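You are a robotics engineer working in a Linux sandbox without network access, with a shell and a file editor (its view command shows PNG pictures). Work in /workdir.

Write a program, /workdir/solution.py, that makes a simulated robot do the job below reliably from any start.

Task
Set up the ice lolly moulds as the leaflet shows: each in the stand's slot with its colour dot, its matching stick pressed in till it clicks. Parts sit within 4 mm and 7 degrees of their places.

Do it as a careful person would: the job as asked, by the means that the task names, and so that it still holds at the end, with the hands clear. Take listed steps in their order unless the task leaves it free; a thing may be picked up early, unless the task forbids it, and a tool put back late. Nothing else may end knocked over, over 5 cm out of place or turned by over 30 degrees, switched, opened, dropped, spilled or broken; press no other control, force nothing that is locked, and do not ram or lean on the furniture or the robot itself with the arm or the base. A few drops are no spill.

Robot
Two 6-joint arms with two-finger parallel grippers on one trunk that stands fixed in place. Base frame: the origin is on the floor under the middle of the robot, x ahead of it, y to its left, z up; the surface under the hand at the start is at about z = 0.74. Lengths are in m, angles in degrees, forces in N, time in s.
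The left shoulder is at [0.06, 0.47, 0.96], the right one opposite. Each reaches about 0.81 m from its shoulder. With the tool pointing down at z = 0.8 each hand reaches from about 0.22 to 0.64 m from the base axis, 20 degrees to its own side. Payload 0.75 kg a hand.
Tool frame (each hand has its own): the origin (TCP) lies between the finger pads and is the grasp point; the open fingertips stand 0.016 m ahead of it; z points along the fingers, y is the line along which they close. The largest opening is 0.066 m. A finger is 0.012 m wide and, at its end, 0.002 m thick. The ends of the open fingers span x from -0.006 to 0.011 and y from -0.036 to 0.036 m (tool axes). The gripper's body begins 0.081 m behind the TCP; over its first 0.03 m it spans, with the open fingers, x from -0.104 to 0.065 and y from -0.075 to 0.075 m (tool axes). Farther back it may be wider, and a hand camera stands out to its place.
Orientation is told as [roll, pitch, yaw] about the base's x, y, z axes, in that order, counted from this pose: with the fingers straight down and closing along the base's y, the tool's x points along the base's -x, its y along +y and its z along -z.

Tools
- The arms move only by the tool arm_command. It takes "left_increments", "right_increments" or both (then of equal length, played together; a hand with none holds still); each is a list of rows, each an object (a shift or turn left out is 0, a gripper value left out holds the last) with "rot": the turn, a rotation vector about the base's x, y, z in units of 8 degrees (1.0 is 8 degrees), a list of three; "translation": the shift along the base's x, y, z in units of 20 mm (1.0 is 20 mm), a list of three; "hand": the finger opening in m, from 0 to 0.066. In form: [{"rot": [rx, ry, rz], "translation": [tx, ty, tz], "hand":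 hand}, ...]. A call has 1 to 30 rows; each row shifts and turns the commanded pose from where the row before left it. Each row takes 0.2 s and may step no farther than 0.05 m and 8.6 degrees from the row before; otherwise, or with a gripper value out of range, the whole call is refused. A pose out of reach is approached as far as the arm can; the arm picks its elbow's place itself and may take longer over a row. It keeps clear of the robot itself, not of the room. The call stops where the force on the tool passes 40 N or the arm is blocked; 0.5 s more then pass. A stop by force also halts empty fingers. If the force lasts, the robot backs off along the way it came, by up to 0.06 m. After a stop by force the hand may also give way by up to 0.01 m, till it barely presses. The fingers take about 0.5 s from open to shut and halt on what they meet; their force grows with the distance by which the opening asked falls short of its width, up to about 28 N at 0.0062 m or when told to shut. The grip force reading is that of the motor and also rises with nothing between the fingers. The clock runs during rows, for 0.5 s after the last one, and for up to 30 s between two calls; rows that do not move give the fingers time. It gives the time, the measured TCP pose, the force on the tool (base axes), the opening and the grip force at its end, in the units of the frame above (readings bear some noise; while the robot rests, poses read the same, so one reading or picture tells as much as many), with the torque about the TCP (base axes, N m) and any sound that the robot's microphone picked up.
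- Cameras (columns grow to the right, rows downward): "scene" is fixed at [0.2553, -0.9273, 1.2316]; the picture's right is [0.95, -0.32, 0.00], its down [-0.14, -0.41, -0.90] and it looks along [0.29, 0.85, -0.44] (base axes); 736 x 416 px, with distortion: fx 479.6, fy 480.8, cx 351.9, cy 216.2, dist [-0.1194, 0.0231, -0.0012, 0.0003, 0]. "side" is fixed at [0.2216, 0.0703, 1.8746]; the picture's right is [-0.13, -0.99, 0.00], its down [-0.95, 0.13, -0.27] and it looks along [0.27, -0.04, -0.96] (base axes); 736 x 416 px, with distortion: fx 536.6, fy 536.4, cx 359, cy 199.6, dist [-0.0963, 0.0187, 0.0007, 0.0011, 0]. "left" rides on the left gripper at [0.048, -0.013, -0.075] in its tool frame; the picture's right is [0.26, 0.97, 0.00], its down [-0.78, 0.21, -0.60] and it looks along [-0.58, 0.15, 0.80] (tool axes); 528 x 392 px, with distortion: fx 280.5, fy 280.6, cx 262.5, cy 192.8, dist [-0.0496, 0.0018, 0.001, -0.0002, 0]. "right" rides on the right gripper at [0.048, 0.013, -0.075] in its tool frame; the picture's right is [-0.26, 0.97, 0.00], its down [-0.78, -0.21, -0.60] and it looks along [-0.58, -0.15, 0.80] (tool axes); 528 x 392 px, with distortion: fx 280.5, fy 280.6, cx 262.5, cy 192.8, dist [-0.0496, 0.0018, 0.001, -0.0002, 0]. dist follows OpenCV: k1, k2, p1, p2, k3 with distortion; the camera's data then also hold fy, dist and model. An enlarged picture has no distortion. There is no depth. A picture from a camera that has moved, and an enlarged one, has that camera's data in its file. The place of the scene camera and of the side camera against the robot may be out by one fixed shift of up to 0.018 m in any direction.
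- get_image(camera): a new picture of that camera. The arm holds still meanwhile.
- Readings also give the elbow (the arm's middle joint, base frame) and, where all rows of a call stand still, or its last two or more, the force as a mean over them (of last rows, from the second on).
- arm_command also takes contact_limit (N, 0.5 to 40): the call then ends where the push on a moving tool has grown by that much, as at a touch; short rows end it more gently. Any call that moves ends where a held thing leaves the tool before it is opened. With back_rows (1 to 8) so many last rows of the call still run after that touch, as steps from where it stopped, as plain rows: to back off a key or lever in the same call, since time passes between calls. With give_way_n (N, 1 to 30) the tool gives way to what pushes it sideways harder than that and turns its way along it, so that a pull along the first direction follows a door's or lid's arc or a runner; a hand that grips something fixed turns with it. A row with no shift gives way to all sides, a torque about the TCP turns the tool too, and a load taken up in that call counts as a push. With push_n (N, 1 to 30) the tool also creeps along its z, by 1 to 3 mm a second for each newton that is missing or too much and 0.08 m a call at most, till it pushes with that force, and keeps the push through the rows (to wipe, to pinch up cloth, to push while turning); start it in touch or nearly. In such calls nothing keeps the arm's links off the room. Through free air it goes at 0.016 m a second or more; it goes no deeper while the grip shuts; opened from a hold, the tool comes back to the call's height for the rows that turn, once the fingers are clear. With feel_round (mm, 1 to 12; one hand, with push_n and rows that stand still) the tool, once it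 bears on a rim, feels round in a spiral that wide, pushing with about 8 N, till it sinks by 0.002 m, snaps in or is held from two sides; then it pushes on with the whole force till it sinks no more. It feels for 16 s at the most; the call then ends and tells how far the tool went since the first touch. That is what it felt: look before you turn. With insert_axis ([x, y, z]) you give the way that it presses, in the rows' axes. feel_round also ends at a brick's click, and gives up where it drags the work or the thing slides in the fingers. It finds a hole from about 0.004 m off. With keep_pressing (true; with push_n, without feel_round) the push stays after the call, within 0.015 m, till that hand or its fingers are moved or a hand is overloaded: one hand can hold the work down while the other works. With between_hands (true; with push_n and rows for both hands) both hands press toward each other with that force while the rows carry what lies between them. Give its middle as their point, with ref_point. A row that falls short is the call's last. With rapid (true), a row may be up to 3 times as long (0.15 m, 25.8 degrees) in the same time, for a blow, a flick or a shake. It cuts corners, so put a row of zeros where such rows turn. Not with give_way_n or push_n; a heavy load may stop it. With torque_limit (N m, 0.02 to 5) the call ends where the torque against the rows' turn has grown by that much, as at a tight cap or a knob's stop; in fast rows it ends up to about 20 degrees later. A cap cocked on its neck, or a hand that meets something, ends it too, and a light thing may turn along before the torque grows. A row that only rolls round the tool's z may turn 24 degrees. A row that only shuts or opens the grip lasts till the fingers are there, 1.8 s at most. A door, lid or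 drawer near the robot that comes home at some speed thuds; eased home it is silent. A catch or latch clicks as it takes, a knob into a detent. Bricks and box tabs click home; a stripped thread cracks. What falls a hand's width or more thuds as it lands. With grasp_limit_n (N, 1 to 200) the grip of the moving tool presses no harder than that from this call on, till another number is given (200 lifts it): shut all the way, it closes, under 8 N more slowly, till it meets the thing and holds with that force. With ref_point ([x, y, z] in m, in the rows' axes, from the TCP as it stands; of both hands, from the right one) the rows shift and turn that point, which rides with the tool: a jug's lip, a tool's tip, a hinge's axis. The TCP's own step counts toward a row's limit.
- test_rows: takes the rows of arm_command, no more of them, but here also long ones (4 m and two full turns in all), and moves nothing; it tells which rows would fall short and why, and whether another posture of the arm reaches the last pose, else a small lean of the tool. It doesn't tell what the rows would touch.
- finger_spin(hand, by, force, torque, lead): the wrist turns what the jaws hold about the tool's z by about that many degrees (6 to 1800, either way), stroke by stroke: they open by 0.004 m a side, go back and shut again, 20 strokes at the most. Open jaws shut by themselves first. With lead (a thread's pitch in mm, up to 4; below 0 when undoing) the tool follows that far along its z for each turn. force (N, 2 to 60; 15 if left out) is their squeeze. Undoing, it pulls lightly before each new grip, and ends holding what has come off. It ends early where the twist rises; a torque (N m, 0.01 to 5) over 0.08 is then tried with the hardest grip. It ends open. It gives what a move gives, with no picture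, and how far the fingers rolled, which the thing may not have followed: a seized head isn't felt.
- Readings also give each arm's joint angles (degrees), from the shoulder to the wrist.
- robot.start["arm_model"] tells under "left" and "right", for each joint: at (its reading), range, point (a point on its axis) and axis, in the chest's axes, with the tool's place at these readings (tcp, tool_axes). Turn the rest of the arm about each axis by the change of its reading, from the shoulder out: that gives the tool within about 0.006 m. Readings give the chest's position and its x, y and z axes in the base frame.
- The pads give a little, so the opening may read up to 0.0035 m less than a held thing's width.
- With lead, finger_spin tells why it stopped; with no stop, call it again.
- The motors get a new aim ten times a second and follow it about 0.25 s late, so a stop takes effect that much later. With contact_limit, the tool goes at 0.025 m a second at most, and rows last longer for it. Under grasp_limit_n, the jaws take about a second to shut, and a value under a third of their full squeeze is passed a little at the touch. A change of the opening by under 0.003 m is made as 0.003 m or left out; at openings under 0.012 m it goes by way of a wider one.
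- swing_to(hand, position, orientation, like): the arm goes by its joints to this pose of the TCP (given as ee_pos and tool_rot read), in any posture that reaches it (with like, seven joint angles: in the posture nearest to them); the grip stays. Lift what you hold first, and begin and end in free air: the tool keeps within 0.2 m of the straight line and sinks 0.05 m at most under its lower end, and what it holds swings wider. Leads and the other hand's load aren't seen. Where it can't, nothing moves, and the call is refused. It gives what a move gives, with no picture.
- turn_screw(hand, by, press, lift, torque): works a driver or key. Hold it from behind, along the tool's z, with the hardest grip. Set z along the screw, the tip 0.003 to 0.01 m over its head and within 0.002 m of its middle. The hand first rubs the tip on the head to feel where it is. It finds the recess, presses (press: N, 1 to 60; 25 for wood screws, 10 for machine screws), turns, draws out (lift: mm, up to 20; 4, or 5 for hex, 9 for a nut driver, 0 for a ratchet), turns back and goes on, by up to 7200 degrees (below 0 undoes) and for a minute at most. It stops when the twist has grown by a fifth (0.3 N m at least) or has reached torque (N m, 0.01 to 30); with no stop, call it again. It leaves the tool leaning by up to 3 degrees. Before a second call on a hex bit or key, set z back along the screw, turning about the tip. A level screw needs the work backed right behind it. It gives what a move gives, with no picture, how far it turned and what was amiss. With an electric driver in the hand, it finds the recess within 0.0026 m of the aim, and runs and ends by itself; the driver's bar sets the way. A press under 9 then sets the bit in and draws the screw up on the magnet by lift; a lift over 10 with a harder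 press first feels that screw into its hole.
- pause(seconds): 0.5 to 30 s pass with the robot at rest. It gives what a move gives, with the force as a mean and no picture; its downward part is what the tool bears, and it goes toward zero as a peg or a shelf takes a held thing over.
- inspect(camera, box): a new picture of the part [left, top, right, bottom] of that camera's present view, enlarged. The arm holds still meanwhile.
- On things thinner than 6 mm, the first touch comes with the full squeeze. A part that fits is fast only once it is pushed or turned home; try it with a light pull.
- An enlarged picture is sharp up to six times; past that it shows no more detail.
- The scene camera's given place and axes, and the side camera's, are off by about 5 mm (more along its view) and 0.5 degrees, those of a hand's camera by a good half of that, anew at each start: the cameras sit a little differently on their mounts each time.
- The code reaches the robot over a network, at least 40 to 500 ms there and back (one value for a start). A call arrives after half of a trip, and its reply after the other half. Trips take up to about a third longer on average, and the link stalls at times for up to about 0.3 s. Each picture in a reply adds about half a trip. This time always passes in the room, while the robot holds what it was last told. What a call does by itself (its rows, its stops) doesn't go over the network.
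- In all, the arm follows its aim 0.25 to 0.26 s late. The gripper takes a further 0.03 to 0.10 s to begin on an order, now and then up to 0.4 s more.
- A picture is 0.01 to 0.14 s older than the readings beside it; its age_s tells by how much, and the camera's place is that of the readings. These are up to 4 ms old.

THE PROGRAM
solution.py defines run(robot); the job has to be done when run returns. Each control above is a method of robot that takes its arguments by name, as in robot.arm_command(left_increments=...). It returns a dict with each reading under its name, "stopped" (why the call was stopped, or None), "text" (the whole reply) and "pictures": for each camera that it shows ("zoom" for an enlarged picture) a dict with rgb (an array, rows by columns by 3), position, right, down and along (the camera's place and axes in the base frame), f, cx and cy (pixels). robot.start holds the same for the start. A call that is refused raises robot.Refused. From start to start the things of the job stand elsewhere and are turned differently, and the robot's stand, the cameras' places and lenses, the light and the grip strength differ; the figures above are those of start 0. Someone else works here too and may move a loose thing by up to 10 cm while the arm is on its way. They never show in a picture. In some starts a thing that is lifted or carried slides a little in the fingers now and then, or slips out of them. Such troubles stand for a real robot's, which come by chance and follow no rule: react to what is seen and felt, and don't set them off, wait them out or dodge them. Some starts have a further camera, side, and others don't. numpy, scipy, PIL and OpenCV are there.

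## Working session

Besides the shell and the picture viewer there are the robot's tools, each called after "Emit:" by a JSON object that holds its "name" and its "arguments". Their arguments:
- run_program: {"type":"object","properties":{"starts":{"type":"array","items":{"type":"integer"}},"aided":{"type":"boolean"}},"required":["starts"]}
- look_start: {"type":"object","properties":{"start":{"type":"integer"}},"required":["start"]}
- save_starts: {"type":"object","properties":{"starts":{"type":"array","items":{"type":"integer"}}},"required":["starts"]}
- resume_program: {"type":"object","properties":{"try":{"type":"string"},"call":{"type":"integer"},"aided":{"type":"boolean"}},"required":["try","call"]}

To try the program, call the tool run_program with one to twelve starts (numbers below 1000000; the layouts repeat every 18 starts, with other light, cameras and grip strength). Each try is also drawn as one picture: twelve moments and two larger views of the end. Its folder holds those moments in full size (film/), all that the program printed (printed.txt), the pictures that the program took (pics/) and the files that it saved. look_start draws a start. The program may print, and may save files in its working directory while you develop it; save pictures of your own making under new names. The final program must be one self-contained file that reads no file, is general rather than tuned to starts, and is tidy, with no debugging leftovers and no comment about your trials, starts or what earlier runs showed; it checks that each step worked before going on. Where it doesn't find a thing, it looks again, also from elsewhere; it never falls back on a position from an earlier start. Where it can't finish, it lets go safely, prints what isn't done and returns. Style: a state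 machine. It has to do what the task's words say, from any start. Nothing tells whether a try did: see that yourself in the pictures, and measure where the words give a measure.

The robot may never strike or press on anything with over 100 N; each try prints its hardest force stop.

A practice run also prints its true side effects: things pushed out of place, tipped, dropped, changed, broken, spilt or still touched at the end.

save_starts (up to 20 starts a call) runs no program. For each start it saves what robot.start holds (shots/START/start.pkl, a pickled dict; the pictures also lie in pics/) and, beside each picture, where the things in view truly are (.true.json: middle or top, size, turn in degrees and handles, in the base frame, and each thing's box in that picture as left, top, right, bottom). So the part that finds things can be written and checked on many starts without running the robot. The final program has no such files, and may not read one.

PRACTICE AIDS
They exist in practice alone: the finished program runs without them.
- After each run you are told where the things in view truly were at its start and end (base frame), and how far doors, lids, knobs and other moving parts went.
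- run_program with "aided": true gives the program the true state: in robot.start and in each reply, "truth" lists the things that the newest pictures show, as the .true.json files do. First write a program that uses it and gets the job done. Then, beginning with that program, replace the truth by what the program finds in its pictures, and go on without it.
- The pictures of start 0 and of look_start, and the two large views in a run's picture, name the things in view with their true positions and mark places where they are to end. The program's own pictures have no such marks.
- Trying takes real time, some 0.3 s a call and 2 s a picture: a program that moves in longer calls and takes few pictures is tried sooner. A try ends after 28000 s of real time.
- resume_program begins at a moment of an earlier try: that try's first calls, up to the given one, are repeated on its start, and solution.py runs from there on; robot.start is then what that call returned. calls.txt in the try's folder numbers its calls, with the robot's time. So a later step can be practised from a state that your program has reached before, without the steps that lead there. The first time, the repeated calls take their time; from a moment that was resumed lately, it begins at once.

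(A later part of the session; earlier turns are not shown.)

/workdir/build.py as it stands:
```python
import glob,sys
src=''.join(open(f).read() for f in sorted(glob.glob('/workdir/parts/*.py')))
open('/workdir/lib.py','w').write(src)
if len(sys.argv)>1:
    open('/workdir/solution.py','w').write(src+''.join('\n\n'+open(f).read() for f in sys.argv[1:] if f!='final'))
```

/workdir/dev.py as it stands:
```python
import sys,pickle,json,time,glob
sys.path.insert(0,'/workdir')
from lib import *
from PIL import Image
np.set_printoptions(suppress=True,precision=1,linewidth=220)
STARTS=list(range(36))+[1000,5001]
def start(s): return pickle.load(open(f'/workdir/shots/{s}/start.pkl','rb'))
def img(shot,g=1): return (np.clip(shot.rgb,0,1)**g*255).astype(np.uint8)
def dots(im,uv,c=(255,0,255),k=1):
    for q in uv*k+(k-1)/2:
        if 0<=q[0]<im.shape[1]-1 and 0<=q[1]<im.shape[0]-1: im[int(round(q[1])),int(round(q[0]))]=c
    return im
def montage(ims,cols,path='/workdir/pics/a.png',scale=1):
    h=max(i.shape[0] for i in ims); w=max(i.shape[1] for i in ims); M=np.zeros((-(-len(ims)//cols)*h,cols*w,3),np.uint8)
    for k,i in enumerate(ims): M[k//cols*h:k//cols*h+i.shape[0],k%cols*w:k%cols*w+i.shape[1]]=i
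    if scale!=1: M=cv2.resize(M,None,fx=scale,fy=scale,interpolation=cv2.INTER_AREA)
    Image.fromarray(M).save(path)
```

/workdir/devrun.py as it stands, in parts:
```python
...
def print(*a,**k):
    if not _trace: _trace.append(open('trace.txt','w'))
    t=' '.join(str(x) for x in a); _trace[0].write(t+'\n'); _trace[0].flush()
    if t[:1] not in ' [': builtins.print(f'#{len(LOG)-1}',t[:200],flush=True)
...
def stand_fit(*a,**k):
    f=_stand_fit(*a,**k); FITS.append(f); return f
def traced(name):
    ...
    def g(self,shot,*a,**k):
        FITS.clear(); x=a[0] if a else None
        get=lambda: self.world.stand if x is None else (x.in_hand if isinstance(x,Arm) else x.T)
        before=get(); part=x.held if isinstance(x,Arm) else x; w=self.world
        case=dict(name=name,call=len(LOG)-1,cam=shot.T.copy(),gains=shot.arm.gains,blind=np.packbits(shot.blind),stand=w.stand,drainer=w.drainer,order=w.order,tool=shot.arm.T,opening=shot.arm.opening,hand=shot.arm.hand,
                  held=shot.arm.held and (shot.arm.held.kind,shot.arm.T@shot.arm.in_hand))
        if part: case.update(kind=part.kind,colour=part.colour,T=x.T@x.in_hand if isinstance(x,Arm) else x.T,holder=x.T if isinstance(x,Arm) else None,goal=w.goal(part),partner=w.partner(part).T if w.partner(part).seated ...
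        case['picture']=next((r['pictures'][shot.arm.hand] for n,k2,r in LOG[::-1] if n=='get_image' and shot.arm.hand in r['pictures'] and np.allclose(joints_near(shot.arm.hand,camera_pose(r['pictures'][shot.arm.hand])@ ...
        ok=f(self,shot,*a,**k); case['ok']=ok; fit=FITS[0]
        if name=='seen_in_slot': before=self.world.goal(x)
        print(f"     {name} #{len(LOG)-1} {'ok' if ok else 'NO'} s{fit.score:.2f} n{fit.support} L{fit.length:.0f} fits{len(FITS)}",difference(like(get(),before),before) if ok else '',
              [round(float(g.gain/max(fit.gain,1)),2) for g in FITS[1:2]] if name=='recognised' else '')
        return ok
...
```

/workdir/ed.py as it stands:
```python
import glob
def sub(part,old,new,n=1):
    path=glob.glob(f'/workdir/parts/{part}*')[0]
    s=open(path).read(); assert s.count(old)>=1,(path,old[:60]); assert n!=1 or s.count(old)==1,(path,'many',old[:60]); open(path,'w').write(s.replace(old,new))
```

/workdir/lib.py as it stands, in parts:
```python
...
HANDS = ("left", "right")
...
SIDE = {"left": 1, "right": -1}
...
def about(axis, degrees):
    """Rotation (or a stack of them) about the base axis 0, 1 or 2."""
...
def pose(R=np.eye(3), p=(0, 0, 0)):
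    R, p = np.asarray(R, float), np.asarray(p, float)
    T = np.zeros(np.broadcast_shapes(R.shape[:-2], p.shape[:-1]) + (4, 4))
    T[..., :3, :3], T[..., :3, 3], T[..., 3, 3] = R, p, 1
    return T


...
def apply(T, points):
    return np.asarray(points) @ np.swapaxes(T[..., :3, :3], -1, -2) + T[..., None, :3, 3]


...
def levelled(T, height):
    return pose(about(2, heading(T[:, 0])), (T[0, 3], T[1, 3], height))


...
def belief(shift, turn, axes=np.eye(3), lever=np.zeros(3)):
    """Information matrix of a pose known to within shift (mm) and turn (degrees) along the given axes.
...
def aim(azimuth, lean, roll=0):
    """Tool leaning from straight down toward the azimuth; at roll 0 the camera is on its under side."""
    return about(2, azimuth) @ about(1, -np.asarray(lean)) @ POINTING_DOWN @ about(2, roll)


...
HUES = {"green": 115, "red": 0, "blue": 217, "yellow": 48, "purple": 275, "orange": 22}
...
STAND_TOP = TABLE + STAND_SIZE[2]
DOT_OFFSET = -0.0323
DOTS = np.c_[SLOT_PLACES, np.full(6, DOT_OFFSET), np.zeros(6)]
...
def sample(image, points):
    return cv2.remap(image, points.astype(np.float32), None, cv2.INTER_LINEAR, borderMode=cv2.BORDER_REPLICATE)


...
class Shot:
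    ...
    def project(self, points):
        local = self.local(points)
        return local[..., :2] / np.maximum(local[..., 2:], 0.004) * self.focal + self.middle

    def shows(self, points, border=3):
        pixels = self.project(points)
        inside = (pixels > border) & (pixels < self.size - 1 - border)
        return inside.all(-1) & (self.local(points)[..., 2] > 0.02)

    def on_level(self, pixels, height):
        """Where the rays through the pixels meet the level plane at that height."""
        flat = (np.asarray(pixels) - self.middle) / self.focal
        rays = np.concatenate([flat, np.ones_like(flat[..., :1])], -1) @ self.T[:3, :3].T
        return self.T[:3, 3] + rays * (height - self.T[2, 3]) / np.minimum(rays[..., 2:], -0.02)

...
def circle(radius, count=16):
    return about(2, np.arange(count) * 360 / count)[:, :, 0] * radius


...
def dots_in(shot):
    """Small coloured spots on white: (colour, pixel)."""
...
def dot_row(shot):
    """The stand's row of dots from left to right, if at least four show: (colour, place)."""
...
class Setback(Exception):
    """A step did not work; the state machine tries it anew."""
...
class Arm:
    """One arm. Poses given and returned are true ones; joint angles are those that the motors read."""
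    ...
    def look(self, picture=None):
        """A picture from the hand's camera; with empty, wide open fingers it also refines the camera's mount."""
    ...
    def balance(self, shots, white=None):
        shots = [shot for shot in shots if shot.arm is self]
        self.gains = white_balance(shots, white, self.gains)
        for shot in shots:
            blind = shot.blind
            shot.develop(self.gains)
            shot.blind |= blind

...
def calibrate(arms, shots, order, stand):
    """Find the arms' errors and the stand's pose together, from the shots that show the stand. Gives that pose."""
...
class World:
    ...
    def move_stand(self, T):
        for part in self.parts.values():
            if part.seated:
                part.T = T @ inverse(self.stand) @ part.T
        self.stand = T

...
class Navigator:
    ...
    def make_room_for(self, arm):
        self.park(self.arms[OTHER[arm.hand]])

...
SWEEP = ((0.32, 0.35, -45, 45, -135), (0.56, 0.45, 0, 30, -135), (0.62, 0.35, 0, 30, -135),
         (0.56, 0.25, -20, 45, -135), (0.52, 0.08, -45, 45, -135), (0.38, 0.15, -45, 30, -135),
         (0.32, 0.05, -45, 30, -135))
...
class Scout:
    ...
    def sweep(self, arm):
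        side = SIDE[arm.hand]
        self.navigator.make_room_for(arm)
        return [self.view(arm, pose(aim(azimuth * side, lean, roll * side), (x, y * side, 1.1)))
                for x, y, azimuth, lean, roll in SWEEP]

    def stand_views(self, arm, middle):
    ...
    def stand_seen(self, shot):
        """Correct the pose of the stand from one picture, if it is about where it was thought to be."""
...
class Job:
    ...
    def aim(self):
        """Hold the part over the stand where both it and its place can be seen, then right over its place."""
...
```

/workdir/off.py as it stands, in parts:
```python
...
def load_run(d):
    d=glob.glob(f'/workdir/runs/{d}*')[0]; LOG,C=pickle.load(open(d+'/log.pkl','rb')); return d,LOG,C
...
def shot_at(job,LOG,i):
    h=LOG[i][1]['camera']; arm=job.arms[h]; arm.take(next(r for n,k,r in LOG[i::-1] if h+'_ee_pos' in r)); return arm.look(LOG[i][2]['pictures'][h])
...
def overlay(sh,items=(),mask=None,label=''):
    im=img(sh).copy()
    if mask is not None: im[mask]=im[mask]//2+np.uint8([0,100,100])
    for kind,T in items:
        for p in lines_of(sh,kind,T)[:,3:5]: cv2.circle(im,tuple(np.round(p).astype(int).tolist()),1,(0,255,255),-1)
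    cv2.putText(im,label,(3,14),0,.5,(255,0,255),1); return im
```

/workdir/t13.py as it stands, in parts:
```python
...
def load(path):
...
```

```bash
cd /workdir && cat parts/40_vision.py
```

```text
# ---------------------------------------------------------------- pictures and model fitting

def ramp(value, edge, width):
    return np.clip((value - edge) / width + 0.5, 0, 1)


def sample(image, points):
    return cv2.remap(image, points.astype(np.float32), None, cv2.INTER_LINEAR, borderMode=cv2.BORDER_REPLICATE)


def grown(mask, pixels):
    disc = cv2.getStructuringElement(cv2.MORPH_ELLIPSE, (2 * pixels + 1, 2 * pixels + 1))
    return cv2.dilate(mask.astype(np.uint8), disc) > 0


def draw(canvas, outlines, offset=(0, 0)):
    for points in outlines:
        hull = cv2.convexHull(np.clip(points - offset, -2e4, 2e4).astype(np.float32))
        cv2.fillConvexPoly(canvas, np.round(hull * 16).astype(np.int32), 1, shift=4)
    return canvas


def camera_pose(picture):
    u, _, vt = np.linalg.svd(np.array([picture["right"], picture["down"], picture["along"]]).T)
    return pose(u @ vt, picture["position"])


class Shot:
    """An undistorted picture with the pose of its camera, the solids known to be in the way (screens), and masks
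    of what may hide a part (blind) and of what may have its colour without being it (alike)."""

    def __init__(self, picture, gains=(1, 1, 1)):
        self.focal = np.array([picture["f"], picture.get("fy", picture["f"])])
        self.middle = np.array([picture["cx"], picture["cy"]])
        self.size = np.array(picture["rgb"].shape[1::-1])
        K = np.array([[self.focal[0], 0, self.middle[0]], [0, self.focal[1], self.middle[1]], [0, 0, 1]])
        distortion = np.array(picture.get("dist", np.zeros(5)), float)
        maps = cv2.initUndistortRectifyMap(K, distortion, None, K, tuple(map(int, self.size)), cv2.CV_32FC1)
        self.raw = cv2.remap(np.ascontiguousarray(picture["rgb"]), *maps, cv2.INTER_CUBIC,
                             borderMode=cv2.BORDER_REPLICATE)
        self.T, self.screens, self.alike = camera_pose(picture), [], np.zeros(self.raw.shape[:2], bool)
        self.develop(gains)

    def develop(self, gains):
        self.rgb = self.raw.astype(np.float32) / 255 * np.float32(gains)
        self.soft = cv2.GaussianBlur(np.sqrt(self.rgb + 0.02), (0, 0), 0.6)
        self.hue, self.saturation, self.value = cv2.split(cv2.cvtColor(self.rgb, cv2.COLOR_RGB2HSV))
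        wood = (np.abs(self.hue - 32) < 12) & (np.abs(self.saturation - 0.4) < 0.17) & (self.value > 0.25)
        self.wood_saturation = np.clip(np.median(self.saturation[wood]), 0.3, 0.45) if wood.sum() > 3000 else 0.38
        self.blind = (self.value < 0.3) & (self.saturation * self.value < 0.085)
        self.tints = {}

    def local(self, points):
        return (np.asarray(points) - self.T[:3, 3]) @ self.T[:3, :3]

    def project(self, points):
        local = self.local(points)
        return local[..., :2] / np.maximum(local[..., 2:], 0.004) * self.focal + self.middle

    def shows(self, points, border=3):
        pixels = self.project(points)
        inside = (pixels > border) & (pixels < self.size - 1 - border)
        return inside.all(-1) & (self.local(points)[..., 2] > 0.02)

    def on_level(self, pixels, height):
        """Where the rays through the pixels meet the level plane at that height."""
        flat = (np.asarray(pixels) - self.middle) / self.focal
        rays = np.concatenate([flat, np.ones_like(flat[..., :1])], -1) @ self.T[:3, :3].T
        return self.T[:3, 3] + rays * (height - self.T[2, 3]) / np.minimum(rays[..., 2:], -0.02)

    def ahead(self, solid):
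        """What is in front of the camera of a convex solid."""
        depth = self.local(solid)[:, 2:] - 0.01
        front = depth[:, 0] > 0
        share = depth[front, None] / (depth[front, None] - depth[~front])
        cuts = solid[front, None] + share * (solid[~front] - solid[front, None])
        return np.vstack([solid[front], cuts.reshape(-1, 3)])

    def silhouette(self, solids, T=np.eye(4)):
        outlines = [self.project(self.ahead(apply(T, solid))) for solid in solids]
        return draw(np.zeros(self.size[::-1], np.uint8), filter(len, outlines)) > 0

    def tint(self, colour):
        """How much each pixel looks like the plastic of that colour, from 0 to 1."""
        if colour not in self.tints:
            below, above = {"red": (25, 12), "orange": (10, 14), "yellow": (12, 20), "blue": (17, 28)}.get(
                colour, (30, 35))
            warm = self.wood_saturation + 0.22
            least = {"red": 0.4, "orange": warm, "yellow": warm - 0.04, "blue": 0.42}.get(colour, 0.3)
            off = wrapped(self.hue - HUES[colour])
            self.tints[colour] = (ramp(off, -below, 5) * ramp(-off, -above, 5) * ramp(self.saturation, least, 0.16)
                                  * ramp(self.saturation * self.value, 0.06, 0.04)).astype(np.float32)
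        return self.tints[colour]

    def own(self, colour):
        return self.tint(colour) * ~self.alike

    def allowing_for(self, alike, screens=()):
        other = copy.copy(self)
        other.alike, other.screens = self.alike | alike, self.screens + list(screens)
        return other

    def with_twin(self, kind, T):
        """A copy that allows for another part of the colour sought, at pose T."""
        return self.allowing_for(grown(self.silhouette(SOLIDS[kind], T), 4),
                                 [faces(apply(T, solid)) for solid in SOLIDS[kind]])


def white_balance(shots, solid, otherwise):
    """Gains that make the brightest nearly neutral things white, those of that solid alone if one is given."""
    pixels = np.vstack([cv2.blur(shot.raw, (5, 5))[... if solid is None else shot.silhouette([solid])].reshape(-1, 3)[::7]
                        for shot in shots]) / 255
    least, most = pixels.min(1), pixels.max(1)
    pale = (most < 0.96) & (least > 0.55 * most) & (least > 0.35)
    if pale.sum() < 500:
        return otherwise
    white = pixels[pale & (least >= np.percentile(least[pale], 80 if solid is None else 30))]
    return np.clip(np.median(white[:, 1:2] / white, 0), 0.85, 1.2)


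def strung(shot, T, loop):
    """Points evenly along a closed convex loop at pose T. Rows: point, pixel, outward normal in the picture."""
    pixels = shot.project(apply(T, loop))
    sides = np.roll(pixels, -1, 0) - pixels
    normals = unit(sides[:, ::-1] * [1, -1])
    normals *= np.sign((normals * (pixels - pixels.mean(0))).sum())
    marks = np.r_[0, np.cumsum(np.linalg.norm(sides, axis=1))]
    count = int(np.clip(marks[-1] / 2.5, 8, 200))
    place = np.interp(marks[-1] * np.arange(count) / count, marks, np.arange(len(marks))) % len(sides)
    side, share = place.astype(int), (place % 1)[:, None]
    points = loop[side] * (1 - share) + np.roll(loop, -1, 0)[side] * share
    return np.c_[points, shot.project(apply(T, points)), normals[side]]


def outline(shot, T, solid):
    order = cv2.convexHull(shot.project(apply(T, solid)).astype(np.float32), returnPoints=False)[:, 0]
    return strung(shot, T, solid[order])


def depth_in(loop, pixels):
    """How deep the pixels lie inside a strung loop."""
    return ((loop[:, 3:5] * loop[:, 5:7]).sum(1) - pixels @ loop[:, 5:7].T).min(1)


def screened(eye, points, hulls, margin):
    """Which points have one of the convex hulls, grown by the margin, between them and the eye."""
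    hidden = np.zeros(len(points), bool)
    for planes in hulls:
        near, far = (at @ planes[:, :3].T + planes[:, 3] - margin for at in (eye, points))
        share = near / np.where(near == far, 1e-12, near - far)
        enter = np.where(near > 0, np.where(far < 0, share, np.inf), 0).max(1)
        hidden |= enter < np.where((near <= 0) & (far > 0), share, 1).min(1)
    return hidden


def in_sight(shot, points):
    return shot.shows(points, 4) & ~screened(shot.T[:3, 3], points, shot.screens, 0.0005)


def lines_of(shot, shape, T):
    """The strung edges of a shape that the shot can show, with their sort: 0 outline, 1 crease, 2 step into shade."""
    eye, outlines = apply(inverse(T), shot.T[None, :3, 3])[0], [outline(shot, T, solid) for solid in SHAPES[shape]]
    creases = [strung(shot, T, loop) for loop in CREASES[shape]]
    lines = np.vstack(outlines + [line[np.abs([depth_in(loop, line[:, 3:5]) for loop in outlines]).min(0) > 2.5]
                                  for line in creases])
    inner = np.max([depth_in(loop, lines[:, 3:5] + 2 * lines[:, 5:7]) for loop in outlines], 0) > -1.5
    lines = np.c_[lines, inner][~screened(eye, lines[:, :3], FACES[shape], -0.0003)]
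    if "mould" in shape and unit(eye - RIM.mean(0))[2] > 0.25:
        mouth, floor = strung(shot, T, MOUTH), strung(shot, T, INNER_FLOOR)
        hollow = np.vstack([mouth, floor[depth_in(mouth, floor[:, 3:5]) > 2.5]])
        lines = np.vstack([lines, np.c_[hollow, np.full(len(hollow), 2)]])
    return lines[in_sight(shot, apply(T, lines[:, :3]))]


def find_edges(shot, image, T, points, normals, reach, least, blind):
    """Look along each normal for the place where image drops, short of what is blind. Rows: point, pixel, normal."""
    inside = shot.shows(apply(T, points), 2)
    points, normals = points[inside], normals[inside]
    if not len(points):
        return np.zeros((0, 7))
    pixels, steps = shot.project(apply(T, points)), np.arange(-reach - 2.5, reach + 2.6, 0.5)
    total = np.cumsum(sample(image, pixels[:, None] + steps[:, None] * normals[:, None]), 1)
    drop, offsets = (2 * total[:, 4:-4] - total[:, :-8] - total[:, 8:]) / 4, steps[4:-4] + 0.25
    best = np.argmax(np.minimum(drop, 3 * least) * np.exp(-0.5 * (offsets / reach) ** 2) + 0.5 * drop, 1)
    strong = (drop[np.arange(len(best)), best] > least) & (np.abs(offsets[best]) < reach)
    pixels = pixels + offsets[best, None] * normals
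    fine = np.arange(-2, 2.1, 0.25)
    colours = sample(shot.rgb, pixels[:, None] + fine[:, None] * normals[:, None])
    slope = np.square(colours[:, 4:] - colours[:, :-4]).sum(-1) ** 2 + 1e-12
    pixels = pixels + (slope @ fine[2:-2] / slope.sum(1))[:, None] * normals
    strong &= ((pixels > 3) & (pixels < shot.size - 4)).all(1)
    hidden = sample(blind.view(np.uint8), pixels[:, None] + np.array([[1.5], [3.5]]) * normals[:, None]).any(1)
    return np.c_[points, pixels, normals][strong & ~hidden]


@dataclass
class Fit:
    T: np.ndarray
    information: np.ndarray
    support: int
    score: float = 0.0
    length: float = 0.0

    @property
    def gain(self):
        return (2 * self.score - 1) * self.length


def fit_pose(shot, measure, start, prior, reaches, expected=None):
    """Robust fit of a pose to the edges that measure(T, reach) finds, drawn toward the expected pose by prior."""
    T, information, support = start, np.zeros((6, 6)), 0
    expected = start if expected is None else expected
    for reach in reaches:
        edges = measure(T, reach)
        points, pixels, normals = edges[:, :3], edges[:, 3:5], edges[:, 5:7]
        scale = max(0.6, reach / 4)
        for _ in range(3):
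            world = apply(T, points)
            local = shot.local(world)
            depth = np.maximum(local[:, 2:], 0.004)
            error = ((shot.project(world) - pixels) * normals).sum(1)
            across = normals * shot.focal / depth
            pull = np.c_[across, -(across * local[:, :2]).sum(1, keepdims=True) / depth] @ shot.T[:3, :3].T
            J = np.c_[pull * MM, np.cross(world - T[:3, 3], pull) * DEG]
            weight = 1 / (1 + (error / scale) ** 2) / (2.5 * scale) ** 2
            information = J.T @ (J * weight[:, None])
            step = np.linalg.solve(information + prior, -J.T @ (weight * error) - prior @ difference(T, expected))
            T, support = nudged(T, step), int((np.abs(error) < 1.5 * scale).sum())
    return Fit(T, information, support)


def finger_fit(shot, opening):
    """Pose of the tool from its fingers' edges; the shot's camera pose is to be given in the tool frame."""
    darkness, nothing = -np.log(np.maximum(shot.value, 0.25)), np.zeros_like(shot.blind)

    def measure(T, reach):
        lines = np.vstack([outline(shot, T, finger) for finger in fingers(opening, FINGER_SECTIONS[:2])])
        ends = lines[lines[:, 2] > -0.012]
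        return find_edges(shot, darkness, T, ends[:, :3], ends[:, 5:], reach, 0.2, nothing)

    starts = [pose(p=np.array(shift) * MM) for shift in itertools.product((-3, 3), (-2, 2), (0,))]
    return max((fit_pose(shot, measure, start, belief([3] * 3, [0.25] * 3), (12, 8, 5, 3, 3), np.eye(4))
                for start in starts), key=lambda fit: fit.support)


def level_edges(shot, image, T, points, outward, reach, least, blind):
    """find_edges for points on level edges, whose outward directions are given in the thing's frame."""
    pixels = shot.project(apply(T, points))
    along = shot.project(apply(T, points + np.cross(UP, outward) * 1e-4)) - pixels
    normals = unit(along[:, ::-1] * [1, -1])
    normals *= np.sign(((shot.project(apply(T, points + outward * 1e-4)) - pixels) * normals).sum(1))[:, None]
    return find_edges(shot, image, T, points, normals, reach, least, blind)


def rectangle_rim(half_x, half_y, z):
    """Points round a level rectangle and their outward directions."""
    points, outward = [], []
    for way in np.array([[1.0, 0, 0], [-1, 0, 0], [0, 1, 0], [0, -1, 0]]):
        half = np.array([half_x, half_y, 0])
        along = np.cross(UP, way) * half
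        share = np.linspace(-0.94, 0.94, int(np.linalg.norm(along) / 0.003))
        points.append(way * half + share[:, None] * along + z * UP)
        outward.append(np.tile(way, (len(share), 1)))
    return np.vstack(points), np.vstack(outward)


def circle(radius, count=16):
    return about(2, np.arange(count) * 360 / count)[:, :, 0] * radius


def facing(shot, T, points, outward):
    """Cosine between each outward direction and the way to the camera."""
    return (unit(apply(inverse(T), shot.T[None, :3, 3]) - points) * outward).sum(1)


def dots_in(shot):
    """Small coloured spots on white: (colour, pixel)."""
    found = []
    for colour in HUES:
        count, labels, stats, centres = cv2.connectedComponentsWithStats((shot.tint(colour) > 0.5).astype(np.uint8))
        for k in range(1, count):
            width, height, area = stats[k, 2:]
            if 12 < area < 2500 and area > 0.5 * width * height:
                around = centres[k] + circle(1)[None, :, :2] * (np.array([width, height]) / 2 + 2.5)
                if np.median(sample(shot.saturation, around)) < 0.22 and np.median(sample(shot.value, around)) > 0.3:
                    found.append((colour, centres[k]))
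    return found


def dot_row(shot):
    """The stand's row of dots from left to right, if at least four show: (colour, place)."""
    dots = dots_in(shot)
    places = np.array([shot.on_level(pixel, STAND_TOP) for _, pixel in dots]).reshape(-1, 3)
    best = []
    for first, second in itertools.permutations(range(len(dots)), 2):
        pitch = places[second] - places[first]
        if pitch[1] < 0 and abs(np.linalg.norm(pitch) - 0.052) < 0.009:
            row = [first, second]
            while len(row) < 6:
                miss = np.linalg.norm(places - (2 * places[row[-1]] - places[row[-2]]), axis=1)
                if miss.min() > 0.007 or dots[miss.argmin()][0] in [dots[k][0] for k in row]:
                    break
                row.append(miss.argmin())
            best = max(best, row, key=len)
    return [(dots[k][0], places[k]) for k in best] if len(best) >= 4 else []


def dots_near(shot, order, stand, within):
    """The stand's dots that show about where they should: (place on the stand, pixel)."""
    return [(DOTS[k], pixel) for colour, pixel in dots_in(shot) for k in [order.index(colour)]
            if np.linalg.norm(shot.on_level(pixel, stand[2, 3]) - apply(stand, DOTS)[k]) < within]


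def stand_fit(shot, order, start, prior, wide=False):
    """Pose of the stand's top from its dots, slots and edges."""
    white = cv2.GaussianBlur(np.log(shot.rgb.min(2) + 0.08), (0, 0), 0.6)
    plastic = grown(np.maximum.reduce([shot.tint(colour) for colour in HUES]) > 0.5, 1) | shot.blind
    slot = ring(14.95, 22.9, 0)
    into_slot = unit(np.cross(UP, np.roll(slot, -1, 0) - np.roll(slot, 1, 0)))
    slots = np.vstack([slot + [x, 0, 0] for x in SLOT_PLACES])
    into_slots = np.tile(into_slot, (6, 1))
    rim, outward = rectangle_rim(*STAND_SIZE[:2] / 2, 0)

    def measure(T, reach):
        near, far = facing(shot, T, slots, into_slots) < -0.03, facing(shot, T, rim, outward) < -0.03
        edges = [level_edges(shot, white, T, slots[near], into_slots[near], reach, 0.05, plastic),
                 level_edges(shot, white, T, rim[far], outward[far], reach, 0.05, plastic)]
        for colour, dot in zip(order, DOTS):
            edges.append(level_edges(shot, shot.tint(colour), T, dot + circle(0.0062), circle(1), reach, 0.35,
                                     shot.blind))
        return np.vstack(edges)

    starts = [start]
    if wide:
        pairs = dots_near(shot, order, start, 0.045)
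        if len(pairs) >= 2:
            points, pixels = map(np.array, zip(*pairs))
            drawn = np.linalg.cholesky(prior).T
            step = least_squares(lambda x: np.r_[(shot.project(apply(nudged(start, x), points)) - pixels).ravel(),
                                                 drawn @ x], np.zeros(6), loss="soft_l1").x
            hinge = nudged(start, step) @ pose(p=(0, DOT_OFFSET, 0))
            starts += [hinge @ pose(about(0, tip)) @ pose(p=(0, -DOT_OFFSET, 0)) for tip in (-3, 0, 3)]
    return max((fit_pose(shot, measure, T, prior, (6, 4, 3, 2.5), start) for T in starts), key=lambda fit: fit.support)


def evidence(shot, colour, blind):
    """Per pixel: 1 for the colour, 0 where it may be hidden, -1 where it is plainly absent."""
    tint = shot.own(colour)
    return tint - (1 - tint) * np.where(blind | shot.alike | (shot.value > 0.97), 0.05, 1).astype(np.float32)


def hiding(shot, colour):
    """Pixels behind which a part of that colour may go on unseen."""
    others = np.maximum.reduce([shot.tint(name) for name in HUES if name != colour]) > 0.5
    return shot.blind | others


def match_lines(shot, colour, cover, lines, reach):
    """For each strung point: how far out its likeliest edge lies (NaN for none), whether the picture bears the point
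    out (1), does not (0) or shows the colour running on past it (-1), and whether it is hidden."""
    pixels, normals, sort = lines[:, None, 3:5], lines[:, None, 5:7], lines[:, 7].astype(int)
    steps = np.arange(-reach - 1.5, reach + 1.6, 0.5)
    across, along = pixels + steps[:, None] * normals, 1.2 * normals[..., ::-1] * [1, -1]
    one, two = sample(shot.soft, across + along), sample(shot.soft, across - along)
    rise = ((one + two)[:, 4:] - (one + two)[:, :-4]) / 4
    slopes, skew = np.linalg.norm(rise, axis=-1), np.linalg.norm(one - two, axis=-1)[:, 3:-3] / 2.4
    before, slope, after, offsets = slopes[:, :-2], slopes[:, 1:-1], slopes[:, 2:], steps[3:-3]
    tints = sample(shot.tint(colour), across)
    inside, either = tints[:, :-6], np.maximum(tints[:, :-6], tints[:, 6:])
    outside = tints[:, 6:] * (1 - sample(shot.alike.view(np.uint8), across[:, 6:]))
    likely = np.choose(sort[:, None], [(0.35 + 0.65 * inside) * (1 - 0.85 * outside), 0.6 * either,
                                       (0.35 + 0.65 * either) * (rise.sum(-1)[:, 1:-1] > 0)])
    peak = (slope >= before) & (slope > after) & (slope > 0.006) & (skew < 0.7 * slope)
    merit = peak * likely * slope / (slope + 0.03) * np.exp(-0.5 * (offsets / reach) ** 2)
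    best = np.arange(len(lines)), merit.argmax(1)
    offset = offsets[best[1]] + (after - before)[best] / np.maximum(2 * slope - before - after, 1e-9)[best] / 4
    borne_out = ((merit > 0.03) | ((inside - tints[:, 6:] > 0.7) & (sort[:, None] == 0)))[:, np.abs(offsets) <= 1].any(1)
    leak = (sort == 0) & (outside[:, -4:].min(1) > 0.5)
    found = merit[best] > 0.03
    covered = sample(cover, pixels + ((offset * found)[:, None] + [-2.5, 2.5])[..., None] * normals) > 0.5
    hidden = np.choose(sort, [covered[:, 0] & (inside.max(1) < 0.5), covered.any(1), False])
    return np.where(found, offset, np.nan), np.where(leak, -1, borne_out), hidden


def part_fit(shot, shape, colour, start, prior, reaches, cover, expected=None):
    """Fit a part's edges. The score tells what share of them the picture bears out, and length is theirs in mm."""
    tint = shot.tint(colour)
    cover = (cover & (tint < 0.5)).astype(np.float32)

    def measure(T, reach):
        lines = lines_of(shot, shape, T)
        if not len(lines):
            return lines
        offset, _, hidden = match_lines(shot, colour, cover, lines, reach)
        lines[:, 3:5] += offset[:, None] * lines[:, 5:7]
        return lines[np.isfinite(offset) & ~hidden]

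    fit = fit_pose(shot, measure, start, prior, reaches, expected)
    lines, face = lines_of(shot, shape, fit.T), shot.silhouette(SHAPES[shape], fit.T) & (cover < 0.5)
    if len(lines) and face.any():
        _, verdicts, hidden = match_lines(shot, colour, cover, lines, 2)
        weight = np.where(lines[:, 7] == 1, 0.5, 1) * ~hidden
        fit.score = weight @ verdicts / max(weight.sum(), 10) * min(0.4 + 1.2 * tint[face].mean(), 1)
        fit.length = weight.sum() * 2.5 * shot.local(fit.T[:3, 3])[2] / shot.focal[0] / MM
    return fit


def best_fit(shot, shape, colour, starts, prior, cover, expected=None):
    """The best of the fits from each start, looking both close to it and widely round it."""
    return max((part_fit(shot, shape, colour, start, prior, reaches, cover, expected) for start in starts
                for reaches in ((4, 3, 2, 2), (16, 12, 8, 6, 4, 3, 2, 2))), key=lambda fit: fit.gain)
```

```bash
cd /workdir && cat > t43.py <<'E'
from off import *
d,LOG,C=load_run(sys.argv[1]); lo,hi=int(sys.argv[2]),int(sys.argv[3])
class R: start=LOG[0][2]
arms={h:Arm(R,h) for h in HANDS}
class J: pass
job=J(); job.arms=arms
shots=[(i,shot_at(job,LOG,i)) for i in range(lo,hi) if LOG[i][0]=='get_image']
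for a in arms.values(): a.balance([s for _,s in shots]); print(a.gains)
ims=[]
for i,s in shots:
    ds=dots_in(s); row=dot_row(s)
    print(i,s.arm.hand,len(ds),[(c[0],(p*1e3).round().astype(int)[:2].tolist()) for c,p in row])
    if s.shows(np.array([.551,.01,.784])):
        im=overlay(s,label=str(i))
        for c,p in ds: cv2.circle(im,tuple(np.round(p).astype(int).tolist()),7,(0,255,255),1)
        ims.append(im)
montage(ims[:9],3)
E
python t43.py 028_start12 1 43
```

```text
[0.9 1.  1.1]
[0.9 1.  1.1]
5 left 6 []
7 left 4 []
9 left 3 []
11 left 12 []
13 left 26 [('r', [809, 74]), ('y', [807, 30]), ('o', [806, -13]), ('g', [805, -61])]
15 left 14 []
17 left 10 [('g', [519, 133]), ('r', [519, 81]), ('b', [519, 29]), ('y', [519, -23]), ('p', [519, -76])]
19 left 42 [('r', [834, 70]), ('y', [828, 23]), ('o', [822, -22]), ('g', [819, -70])]
21 left 22 []
24 right 7 []
26 right 0 []
28 right 1 []
30 right 10 []
32 right 28 []
34 right 10 [('b', [516, 6]), ('y', [515, -42]), ('p', [513, -92]), ('o', [511, -142])]
36 right 13 [('r', [525, 58]), ('b', [523, 8]), ('y', [521, -43]), ('p', [519, -94]), ('o', [517, -146])]
38 right 8 []
40 right 36 [('r', [817, 75]), ('y', [810, 28]), ('o', [804, -18]), ('g', [799, -68])]
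42 right 15 []
```

View /workdir/pics/a.png

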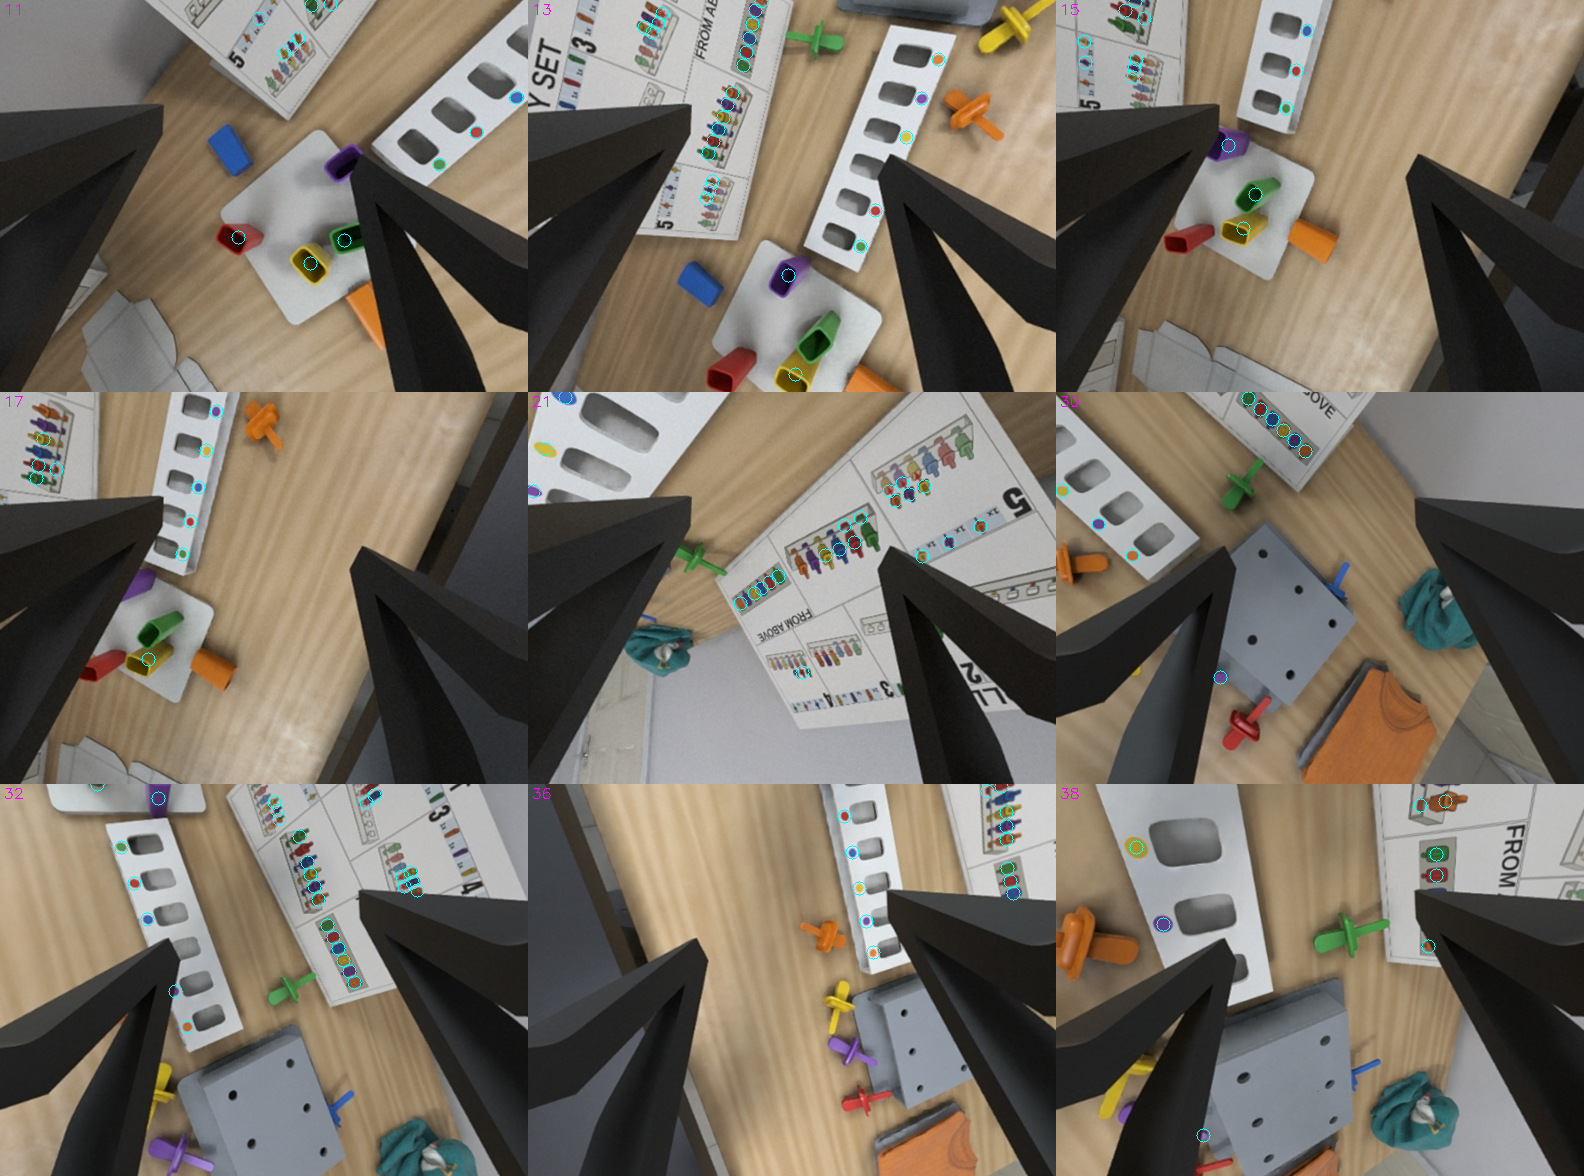

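```bash
cd /workdir && python - <<'E'
from ed import sub
sub('40','''    """The stand's row of dots from left to right, if at least four show: (colour, place)."""
    dots = dots_in(shot)
    places = np.array([shot.on_level(pixel, STAND_TOP) for _, pixel in dots]).reshape(-1, 3)
    best = []
    for first, second in itertools.permutations(range(len(dots)), 2):
        pitch = places[second] - places[first]
        if pitch[1] < 0 and abs(np.linalg.norm(pitch) - 0.052) < 0.009:
            row = [first, second]
            while len(row) < 6:
                miss = np.linalg.norm(places - (2 * places[row[-1]] - places[row[-2]]), axis=1)
                if miss.min() > 0.007 or dots[miss.argmin()][0] in [dots[k][0] for k in row]:
                    break
                row.append(miss.argmin())
            best = max(best, row, key=len)
    return [(dots[k][0], places[k]) for k in best] if len(best) >= 4 else []
''','''    """The stand's row of dots from left to right, if at least three show: (colour, place)."""
    dots, white = dots_in(shot), cv2.GaussianBlur(shot.rgb.min(2), (0, 0), 0.6)
    places = np.array([shot.on_level(pixel, STAND_TOP) for _, pixel in dots]).reshape(-1, 3)

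    def neighbours(a, b):
        """Whether they are a slot apart with blank white between them, unlike the leaflet's drawings."""
        pitch = places[b] - places[a]
        if pitch[1] > 0 or abs(np.linalg.norm(pitch) - 0.052) > 0.009:
            return False
        strip = sample(white, shot.project(places[a] + np.linspace(0.3, 0.7, 11)[:, None, None] * pitch + circle(0.003, 4)))
        return strip.min() > max(0.8 * strip.max(), 0.25)

    best = []
    for first, second in itertools.permutations(range(len(dots)), 2):
        row = [first]
        while neighbours(row[-1], second) and dots[second][0] not in [dots[k][0] for k in row]:
            miss = np.linalg.norm(places - (2 * places[second] - places[row[-1]]), axis=1)
            row, second = row + [second], miss.argmin() if miss.min() < 0.007 else second
        best = max(best, row, key=len)
    return [(dots[k][0], places[k]) for k in best] if len(best) >= 3 else []
''')
E
python build.py && python t43.py 028_start12 1 43; cat all13.sh; cat t13.py | head -50
```

```text
[0.9 1.  1.1]
[0.9 1.  1.1]
5 left 6 []
7 left 4 []
9 left 3 []
11 left 12 [('g', [522, 135]), ('r', [522, 82]), ('b', [522, 29])]
13 left 26 [('y', [521, -22]), ('p', [520, -75]), ('o', [520, -128])]
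15 left 14 [('g', [521, 134]), ('r', [521, 81]), ('b', [521, 29])]
17 left 10 [('g', [519, 133]), ('r', [519, 81]), ('b', [519, 29]), ('y', [519, -23]), ('p', [519, -76])]
19 left 42 []
21 left 22 [('b', [522, 30]), ('y', [520, -22]), ('p', [522, -76])]
24 right 7 []
26 right 0 []
28 right 1 []
30 right 10 [('y', [517, -22]), ('p', [515, -73]), ('o', [513, -123])]
32 right 28 [('g', [513, 123]), ('r', [511, 74]), ('b', [510, 24])]
34 right 10 [('b', [516, 6]), ('y', [515, -42]), ('p', [513, -92]), ('o', [511, -142])]
36 right 13 [('r', [525, 58]), ('b', [523, 8]), ('y', [521, -43]), ('p', [519, -94]), ('o', [517, -146])]
38 right 8 []
40 right 36 []
42 right 15 [('r', [522, 64]), ('b', [520, 18]), ('y', [518, -29])]
export OMP_NUM_THREADS=1; python t13.py 18 19 20 21 22 23 24 25 26 > o1.txt 2>&1 & python t13.py 27 28 29 30 31 32 33 34 35 > o2.txt 2>&1; wait; cat o1.txt o2.txt
from dev import *
class Fake:
    def __init__(s,r): s.start=r
def load(path):
    log=pickle.load(open(path,'rb')); R=Fake(log[0][2]); arms={h:Arm(R,h) for h in HANDS}; shots=[]; truth={}
    for n,k,r in log:
        for t in r.get('truth',[]): truth[t['name']]=t
        if 'left_ee_pos' in r:
            for a in arms.values(): a.take(r)
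        for h in HANDS:
            if h in r.get('pictures',{}): shots.append(arms[h].look(r['pictures'][h]))
    for a in arms.values(): a.balance([s for s in shots if s.arm is a][1:8]); [s.develop(a.gains) for s in [s for s in shots if s.arm is a][8:]]
    return arms,shots[2:],truth
def survey(arms,shots):
    w=World(); row=max(map(dot_row,shots[::-1]),key=len); w.order=[c for c,_ in row]
    w.stand=calibrate(arms.values(),shots,w.order,stand_from(row,w.order)); [a.balance(shots,box_corners(*w.stand_box())) for a in arms.values()]; return w,None
if __name__=='__main__':
  for path in sorted(glob.glob('runs/01[123]_start*/log.pkl')):
    S=int(path.split('start')[1].split('/')[0])
    if len(sys.argv)>1 and str(S) not in sys.argv[1:]: continue
    t0=time.time(); arms,shots,truth=load(path); w,cal=survey(arms,shots); t1=time.time()
    w.drainer=find_drainer(shots); w.leaflet=find_leaflet(shots,w.stand); w.heaps=find_heaps(shots); t2=time.time()
    def err(T,name,yaw0=0):
        if T is None: return None
        t=truth.get(name); return t and np.r_[(T[:2,3]-t['centre'][:2])/MM,wrapped(2*(heading(T[:,0])-t['yaw']+yaw0))/2]
    st=truth['lolly stand']; G=pose(about(2,st['yaw']),np.array(st['centre'])+[0,0,.022])@inverse(w.stand); g=lambda T: None if T is None else G@T
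    out=[]
    for c in HUES:
        f=find_pair(shots,w,c)
        for kind in SOLIDS:
            t=truth[f'{c} lolly {kind}']
            if kind not in f: out.append(f'MISSING {c} {kind}'); continue
            w.parts[kind,c].T=f[kind]; T=G@f[kind]; e=(T[:3,3]-t['centre'])/MM; dt=np.arccos(T[2,2])/DEG-t['tilt']; dy=wrapped(2*(heading(T[:,0])-t['yaw']))/2
            if np.linalg.norm(e)>9 or abs(dt)>7 or abs(dy)>18: out.append(f"{c[0]}{kind[0]} {np.linalg.norm(e):.0f}/{dt:.0f}/{dy:.0f}")
    print(S,'drainer',err(g(w.drainer),'grey drainer',90),w.leaflet is not None,[(a.gains[::2]*100).round().astype(int).tolist() for a in arms.values()],' | '.join(out),f'  t {time.time()-t2:.0f}',flush=True)
    pickle.dump((w,{h:a.errors for h,a in arms.items()}),open(f'worlds/{S%18}.pkl','wb'))
```

```bash
cd /workdir && python - <<'E'
from ed import sub
sub('65','''def stand_from(row, order):''','''def order_from(rows):
    """The order of the six colours from rows that each show a part of it."""
    seen = [(a[0], b[0]) for row in rows for a, b in zip(row, row[1:])]
    order = max(itertools.permutations(HUES), key=lambda order: sum(map(seen.count, zip(order, order[1:]))))
    if not all(pair in seen for pair in zip(order, order[1:])):
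        raise Setback("the stand's dots are not all to be seen")
    return order


def stand_from(row, order):''')
sub('80','''        world, shots = self.world, []
        for arm in self.arms.values():
            shots += self.sweep(arm)
            arm.balance(shots)
            places = [place for shot in shots for _, place in dot_row(shot)]
            if places:
                shots += self.stand_views(arm, np.mean(places, 0) - [DOT_OFFSET, 0, 0])
        row = max(map(dot_row, shots[::-1]), key=len)
        if len(row) < 6:
            raise Setback("the stand's dots are not to be seen")
        world.order = [colour for colour, _ in row]
        world.stand = calibrate(self.arms.values(), shots, world.order, stand_from(row, world.order))
''','''        world, shots = self.world, []
        for arm in self.arms.values():
            shots += self.sweep(arm)
            arm.balance(shots)
            places = [place for shot in shots for _, place in dot_row(shot)]
            if places:
                shots += self.stand_views(arm, np.percentile(places, (10, 90), 0).mean(0) - [DOT_OFFSET, 0, 0])
        rows = [dot_row(shot) for shot in shots[::-1]]
        world.order = order_from(rows)
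        world.stand = calibrate(self.arms.values(), shots, world.order, stand_from(max(rows, key=len), world.order))
''')
sub('80','''        self.world, self.arms, self.navigator = world, arms, navigator

    def view(''','''        self.world, self.arms, self.navigator = world, arms, navigator
        self.detours = {hand: itertools.cycle([np.zeros(3), *circle(0.03, 4)]) for hand in HANDS}

    def view(''')
sub('80','''        side = SIDE[arm.hand]
        self.navigator.make_room_for(arm)
        return [self.view(arm, pose(aim(azimuth * side, lean, roll * side), (x, y * side, 1.1)))
                for x, y, azimuth, lean, roll in SWEEP]
''','''        """Pictures of this arm's half of the table, from slightly other places each time."""
        side, detour = SIDE[arm.hand], next(self.detours[arm.hand])
        self.navigator.make_room_for(arm)
        return [self.view(arm, pose(aim(azimuth * side, lean, roll * side), detour + (x, y * side, 1.1)))
                for x, y, azimuth, lean, roll in SWEEP]
''')
sub('80','''                shot = max(look(arm), key=lambda shot: len(dot_row(shot)), default=None)
                if shot and dot_row(shot):
                    world.move_stand(stand_from(dot_row(shot), world.order))
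                    self.stand_seen(shot)
                    return
''','''                for shot in sorted(filter(dot_row, look(arm)), key=lambda shot: -len(dot_row(shot))):
                    if self.stand_seen(shot, stand_from(dot_row(shot), world.order)):
                        return
''')
sub('80','''    def stand_seen(self, shot):
        """Correct the pose of the stand from one picture, if it is about where it was thought to be."""
        world, prior = self.world, belief((4, 4, 2), (0.6, 0.6, 1.5))
        fit = stand_fit(shot, world.order, levelled(world.stand, STAND_TOP), prior, wide=True)
''','''    def stand_seen(self, shot, guess=None):
        """Correct the pose of the stand from one picture, if it is about where it was thought or is guessed to be."""
        world, prior = self.world, belief((4, 4, 2), (0.6, 0.6, 1.5))
        fit = stand_fit(shot, world.order, levelled(world.stand if guess is None else guess, STAND_TOP), prior, wide=True)
''')
sub('50','''        if not all(views):
            raise''','''        if not all(any(weights.any() for _, _, weights in own) for own in views):
            raise''')
E
python - <<'E'
import re
s=open('/workdir/devrun.py').read()
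s=s.replace("FITS.clear(); x=a[0] if a else None","FITS.clear(); x=a[0] if a and name!='stand_seen' else None")
open('/workdir/devrun.py','w').write(s)
s=open('/workdir/t13.py').read()
s=s.replace("row=max(map(dot_row,shots[::-1]),key=len); w.order=[c for c,_ in row]","rows=[dot_row(s) for s in shots[::-1]]; row=max(rows,key=len); w.order=order_from(rows)")
open('/workdir/t13.py','w').write(s)
E
python build.py; sed -n 80,120p devrun.py
cat > t44.py <<'E'
# dot rows in all recorded surveys: false rows and pair coverage
from off import *
for d in sorted(sum((glob.glob(f'runs/{p}*/') for p in sys.argv[1:]),[])):
    try: LOG=pickle.load(open(d+'log.pkl','rb'))
    except Exception as e: continue
    if isinstance(LOG,tuple): LOG=LOG[0]
    class R: start=LOG[0][2]
    arms={h:Arm(R,h) for h in HANDS}
    class J: pass
    job=J(); job.arms=arms
    st=next((t for n,k,r in LOG for t in r.get('truth',[]) if t['name']=='lolly stand'),None)
    shots=[shot_at(job,LOG,i) for i in range(1,min(46,len(LOG))) if LOG[i][0]=='get_image']
    for a in arms.values(): a.balance(shots)
    rows=[dot_row(s) for s in shots]; T=pose(about(2,st['yaw']),np.array(st['centre'])+[0,0,.022]); D=apply(T,DOTS)
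    false=[''.join(c[0] for c,_ in r) for r in rows if r and max(np.linalg.norm(D-p,axis=1).min() for _,p in r)>0.04]
    try: o=''.join(c[0] for c in order_from(rows))
    except Setback: o='FAIL'
    wrong=[''.join(c[0] for c,_ in r) for r in rows if ''.join(c[0] for c,_ in r) not in o]
    print(d[5:-1],o,''.join(str(len(r)) for r in rows),false,wrong,flush=True)
    del LOG
E
python t44.py 011 012 013 026 027 028
```

```text
                    P,job.planner=job.planner,None; o,job.outlook=job.outlook,None
                    Pick(open(f'state_{len(LOG)-1}.pkl','wb')).dump((job,name,len(LOG)-1))
                except Exception as e: print('nopickle',e)
                job.planner,job.outlook=P,o
            s=f'[{len(LOG)-1} {time.time()-t0:.0f}s] {name}'
            if name in ('approach','grasp'):
                r=job.reach; s+=f" {p} {r.arm.hand} {r.grasp.feature} c{r.cost:.1f} g{r.grasp.cost:.1f} w{r.grasp.width/MM:.0f} l{lean_of(r.grasp.T):.0f} wl{lean_of(r.T):.0f} gap{clearance(placed(r.T,hand_balls(r.arm.hand,r.opening)),job.world.boxes(p),0)/MM:.0f} {est(p.T)} {true_of(p)}"
            elif a and a.held: s+=f" {a.hand} o{a.opening/MM:.1f} l{lean_of(inverse(a.in_hand)):.0f} F{a.reply[a.hand+'_contact_force']} {est(a.T@a.in_hand)} {true_of(a.held)}"
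            elif name=='choose' and p: s+=f' after {p} {est(p.T)} {true_of(p)}'
            print(s,flush=True)
            try: state=state()
            except (Setback,R.Refused) as trouble: state=job.after(trouble,state)
            if name=='survey' and job.planner: print('   errands',[str(p) for p in job.errands],'stand',est(job.world.stand),'drainer',est(job.world.drainer))
            if time.time()-t0>LIMIT or len(LOG)>1500: print('dev time limit'); break
    except Exception: print(' ',traceback.format_exc()); print('CRASH',traceback.format_exc()[-150:])
    finally:
        st=TRUTH.get('lolly stand')
        if st and job.world.order:
            out=[]
            for p in job.world.parts.values():
                t=TRUTH.get(f'{p.colour} lolly {p.kind}')
                g=apply(pose(about(2,st['yaw']),np.array(st['centre'])+[0,0,.022+(.0325 if p.kind=='stick' else 0)]),np.array([[SLOT_PLACES[job.world.order.index(p.colour)],0,0]]))[0]
                out.append(f"{p.colour[0]}{p.kind[0]} "+(f"{np.linalg.norm(t['centre']-g)*1e3:.0f}/{t['tilt']:.0f}" if t else '?'))
            print('END',f'{time.time()-t0:.0f}s',' '.join(out))
        pickle.dump((LOG,CASES),open('log.pkl','wb'))
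import sys
LIMIT=12000
run=dev_run
011_start18 grbypo 000034363300056464 [] []
011_start19 grbypo 300056464000004460 [] []
012_start20 grbypo 3000056463000043546 [] []
012_start21 grbypo 3000056463000043546 [] []
012_start22 grbypo 0000535464300005646 [] []
012_start23 grbypo 0000535464000335646 ['brg'] ['brg']
012_start24 grbypo 3000056463000050446 [] []
012_start25 grbypo 0000346363000043546 [] []
013_start26 grbypo 3000366463000050346 [] []
013_start27 grbypo 0000435464000004636 [] []
013_start28 grbypo 3000055363000053446 [] []
013_start29 grbypo 0000435463000034646 [] []
013_start30 grbypo 0003335463000334546 [] []
013_start31 grbypo 0000056463000043446 [] []
013_start32 grbypo 4000056364000050346 [] []
013_start33 grbypo 4000066463000050346 [] []
013_start34 grbypo 0000534463300005646 [] []
013_start35 grbypo 4003366455000040353 [] []
026_start4 grbypo 00005354643000056403 [] []
026_start5 grbypo 00000353550003356434 ['brg'] ['brg']
026_start6 grbypo 30000560330000504030 ['opy'] ['opy']
026_start7 grbypo 00003463000000435303 [] []
027_start10 grbypo 30003560040000535300 [] []
027_start11 grbypo 00004354650000346300 [] []
027_start4 grbypo 00005354650000056403 [] []
027_start7 grbypo 00003463000000435303 [] []
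027_start8 grbypo 30000663030000403300 [] []
027_start9 grbypo 00004354630000346433 [] []
028_start11 grbypo 00004354650000346400 [] []
028_start12 grbypo 0003335030003345003 [] []
028_start13 grbypo 00003563030000534300 [] []
028_start14 grbypo 40000660300000503000 ['opy'] ['opy']
028_start15 grbypo 40000660040000503000 [] []
028_start16 grbypo 00005344643000056464 [] []
028_start17 grbypo 40003664040000403000 [] []
```

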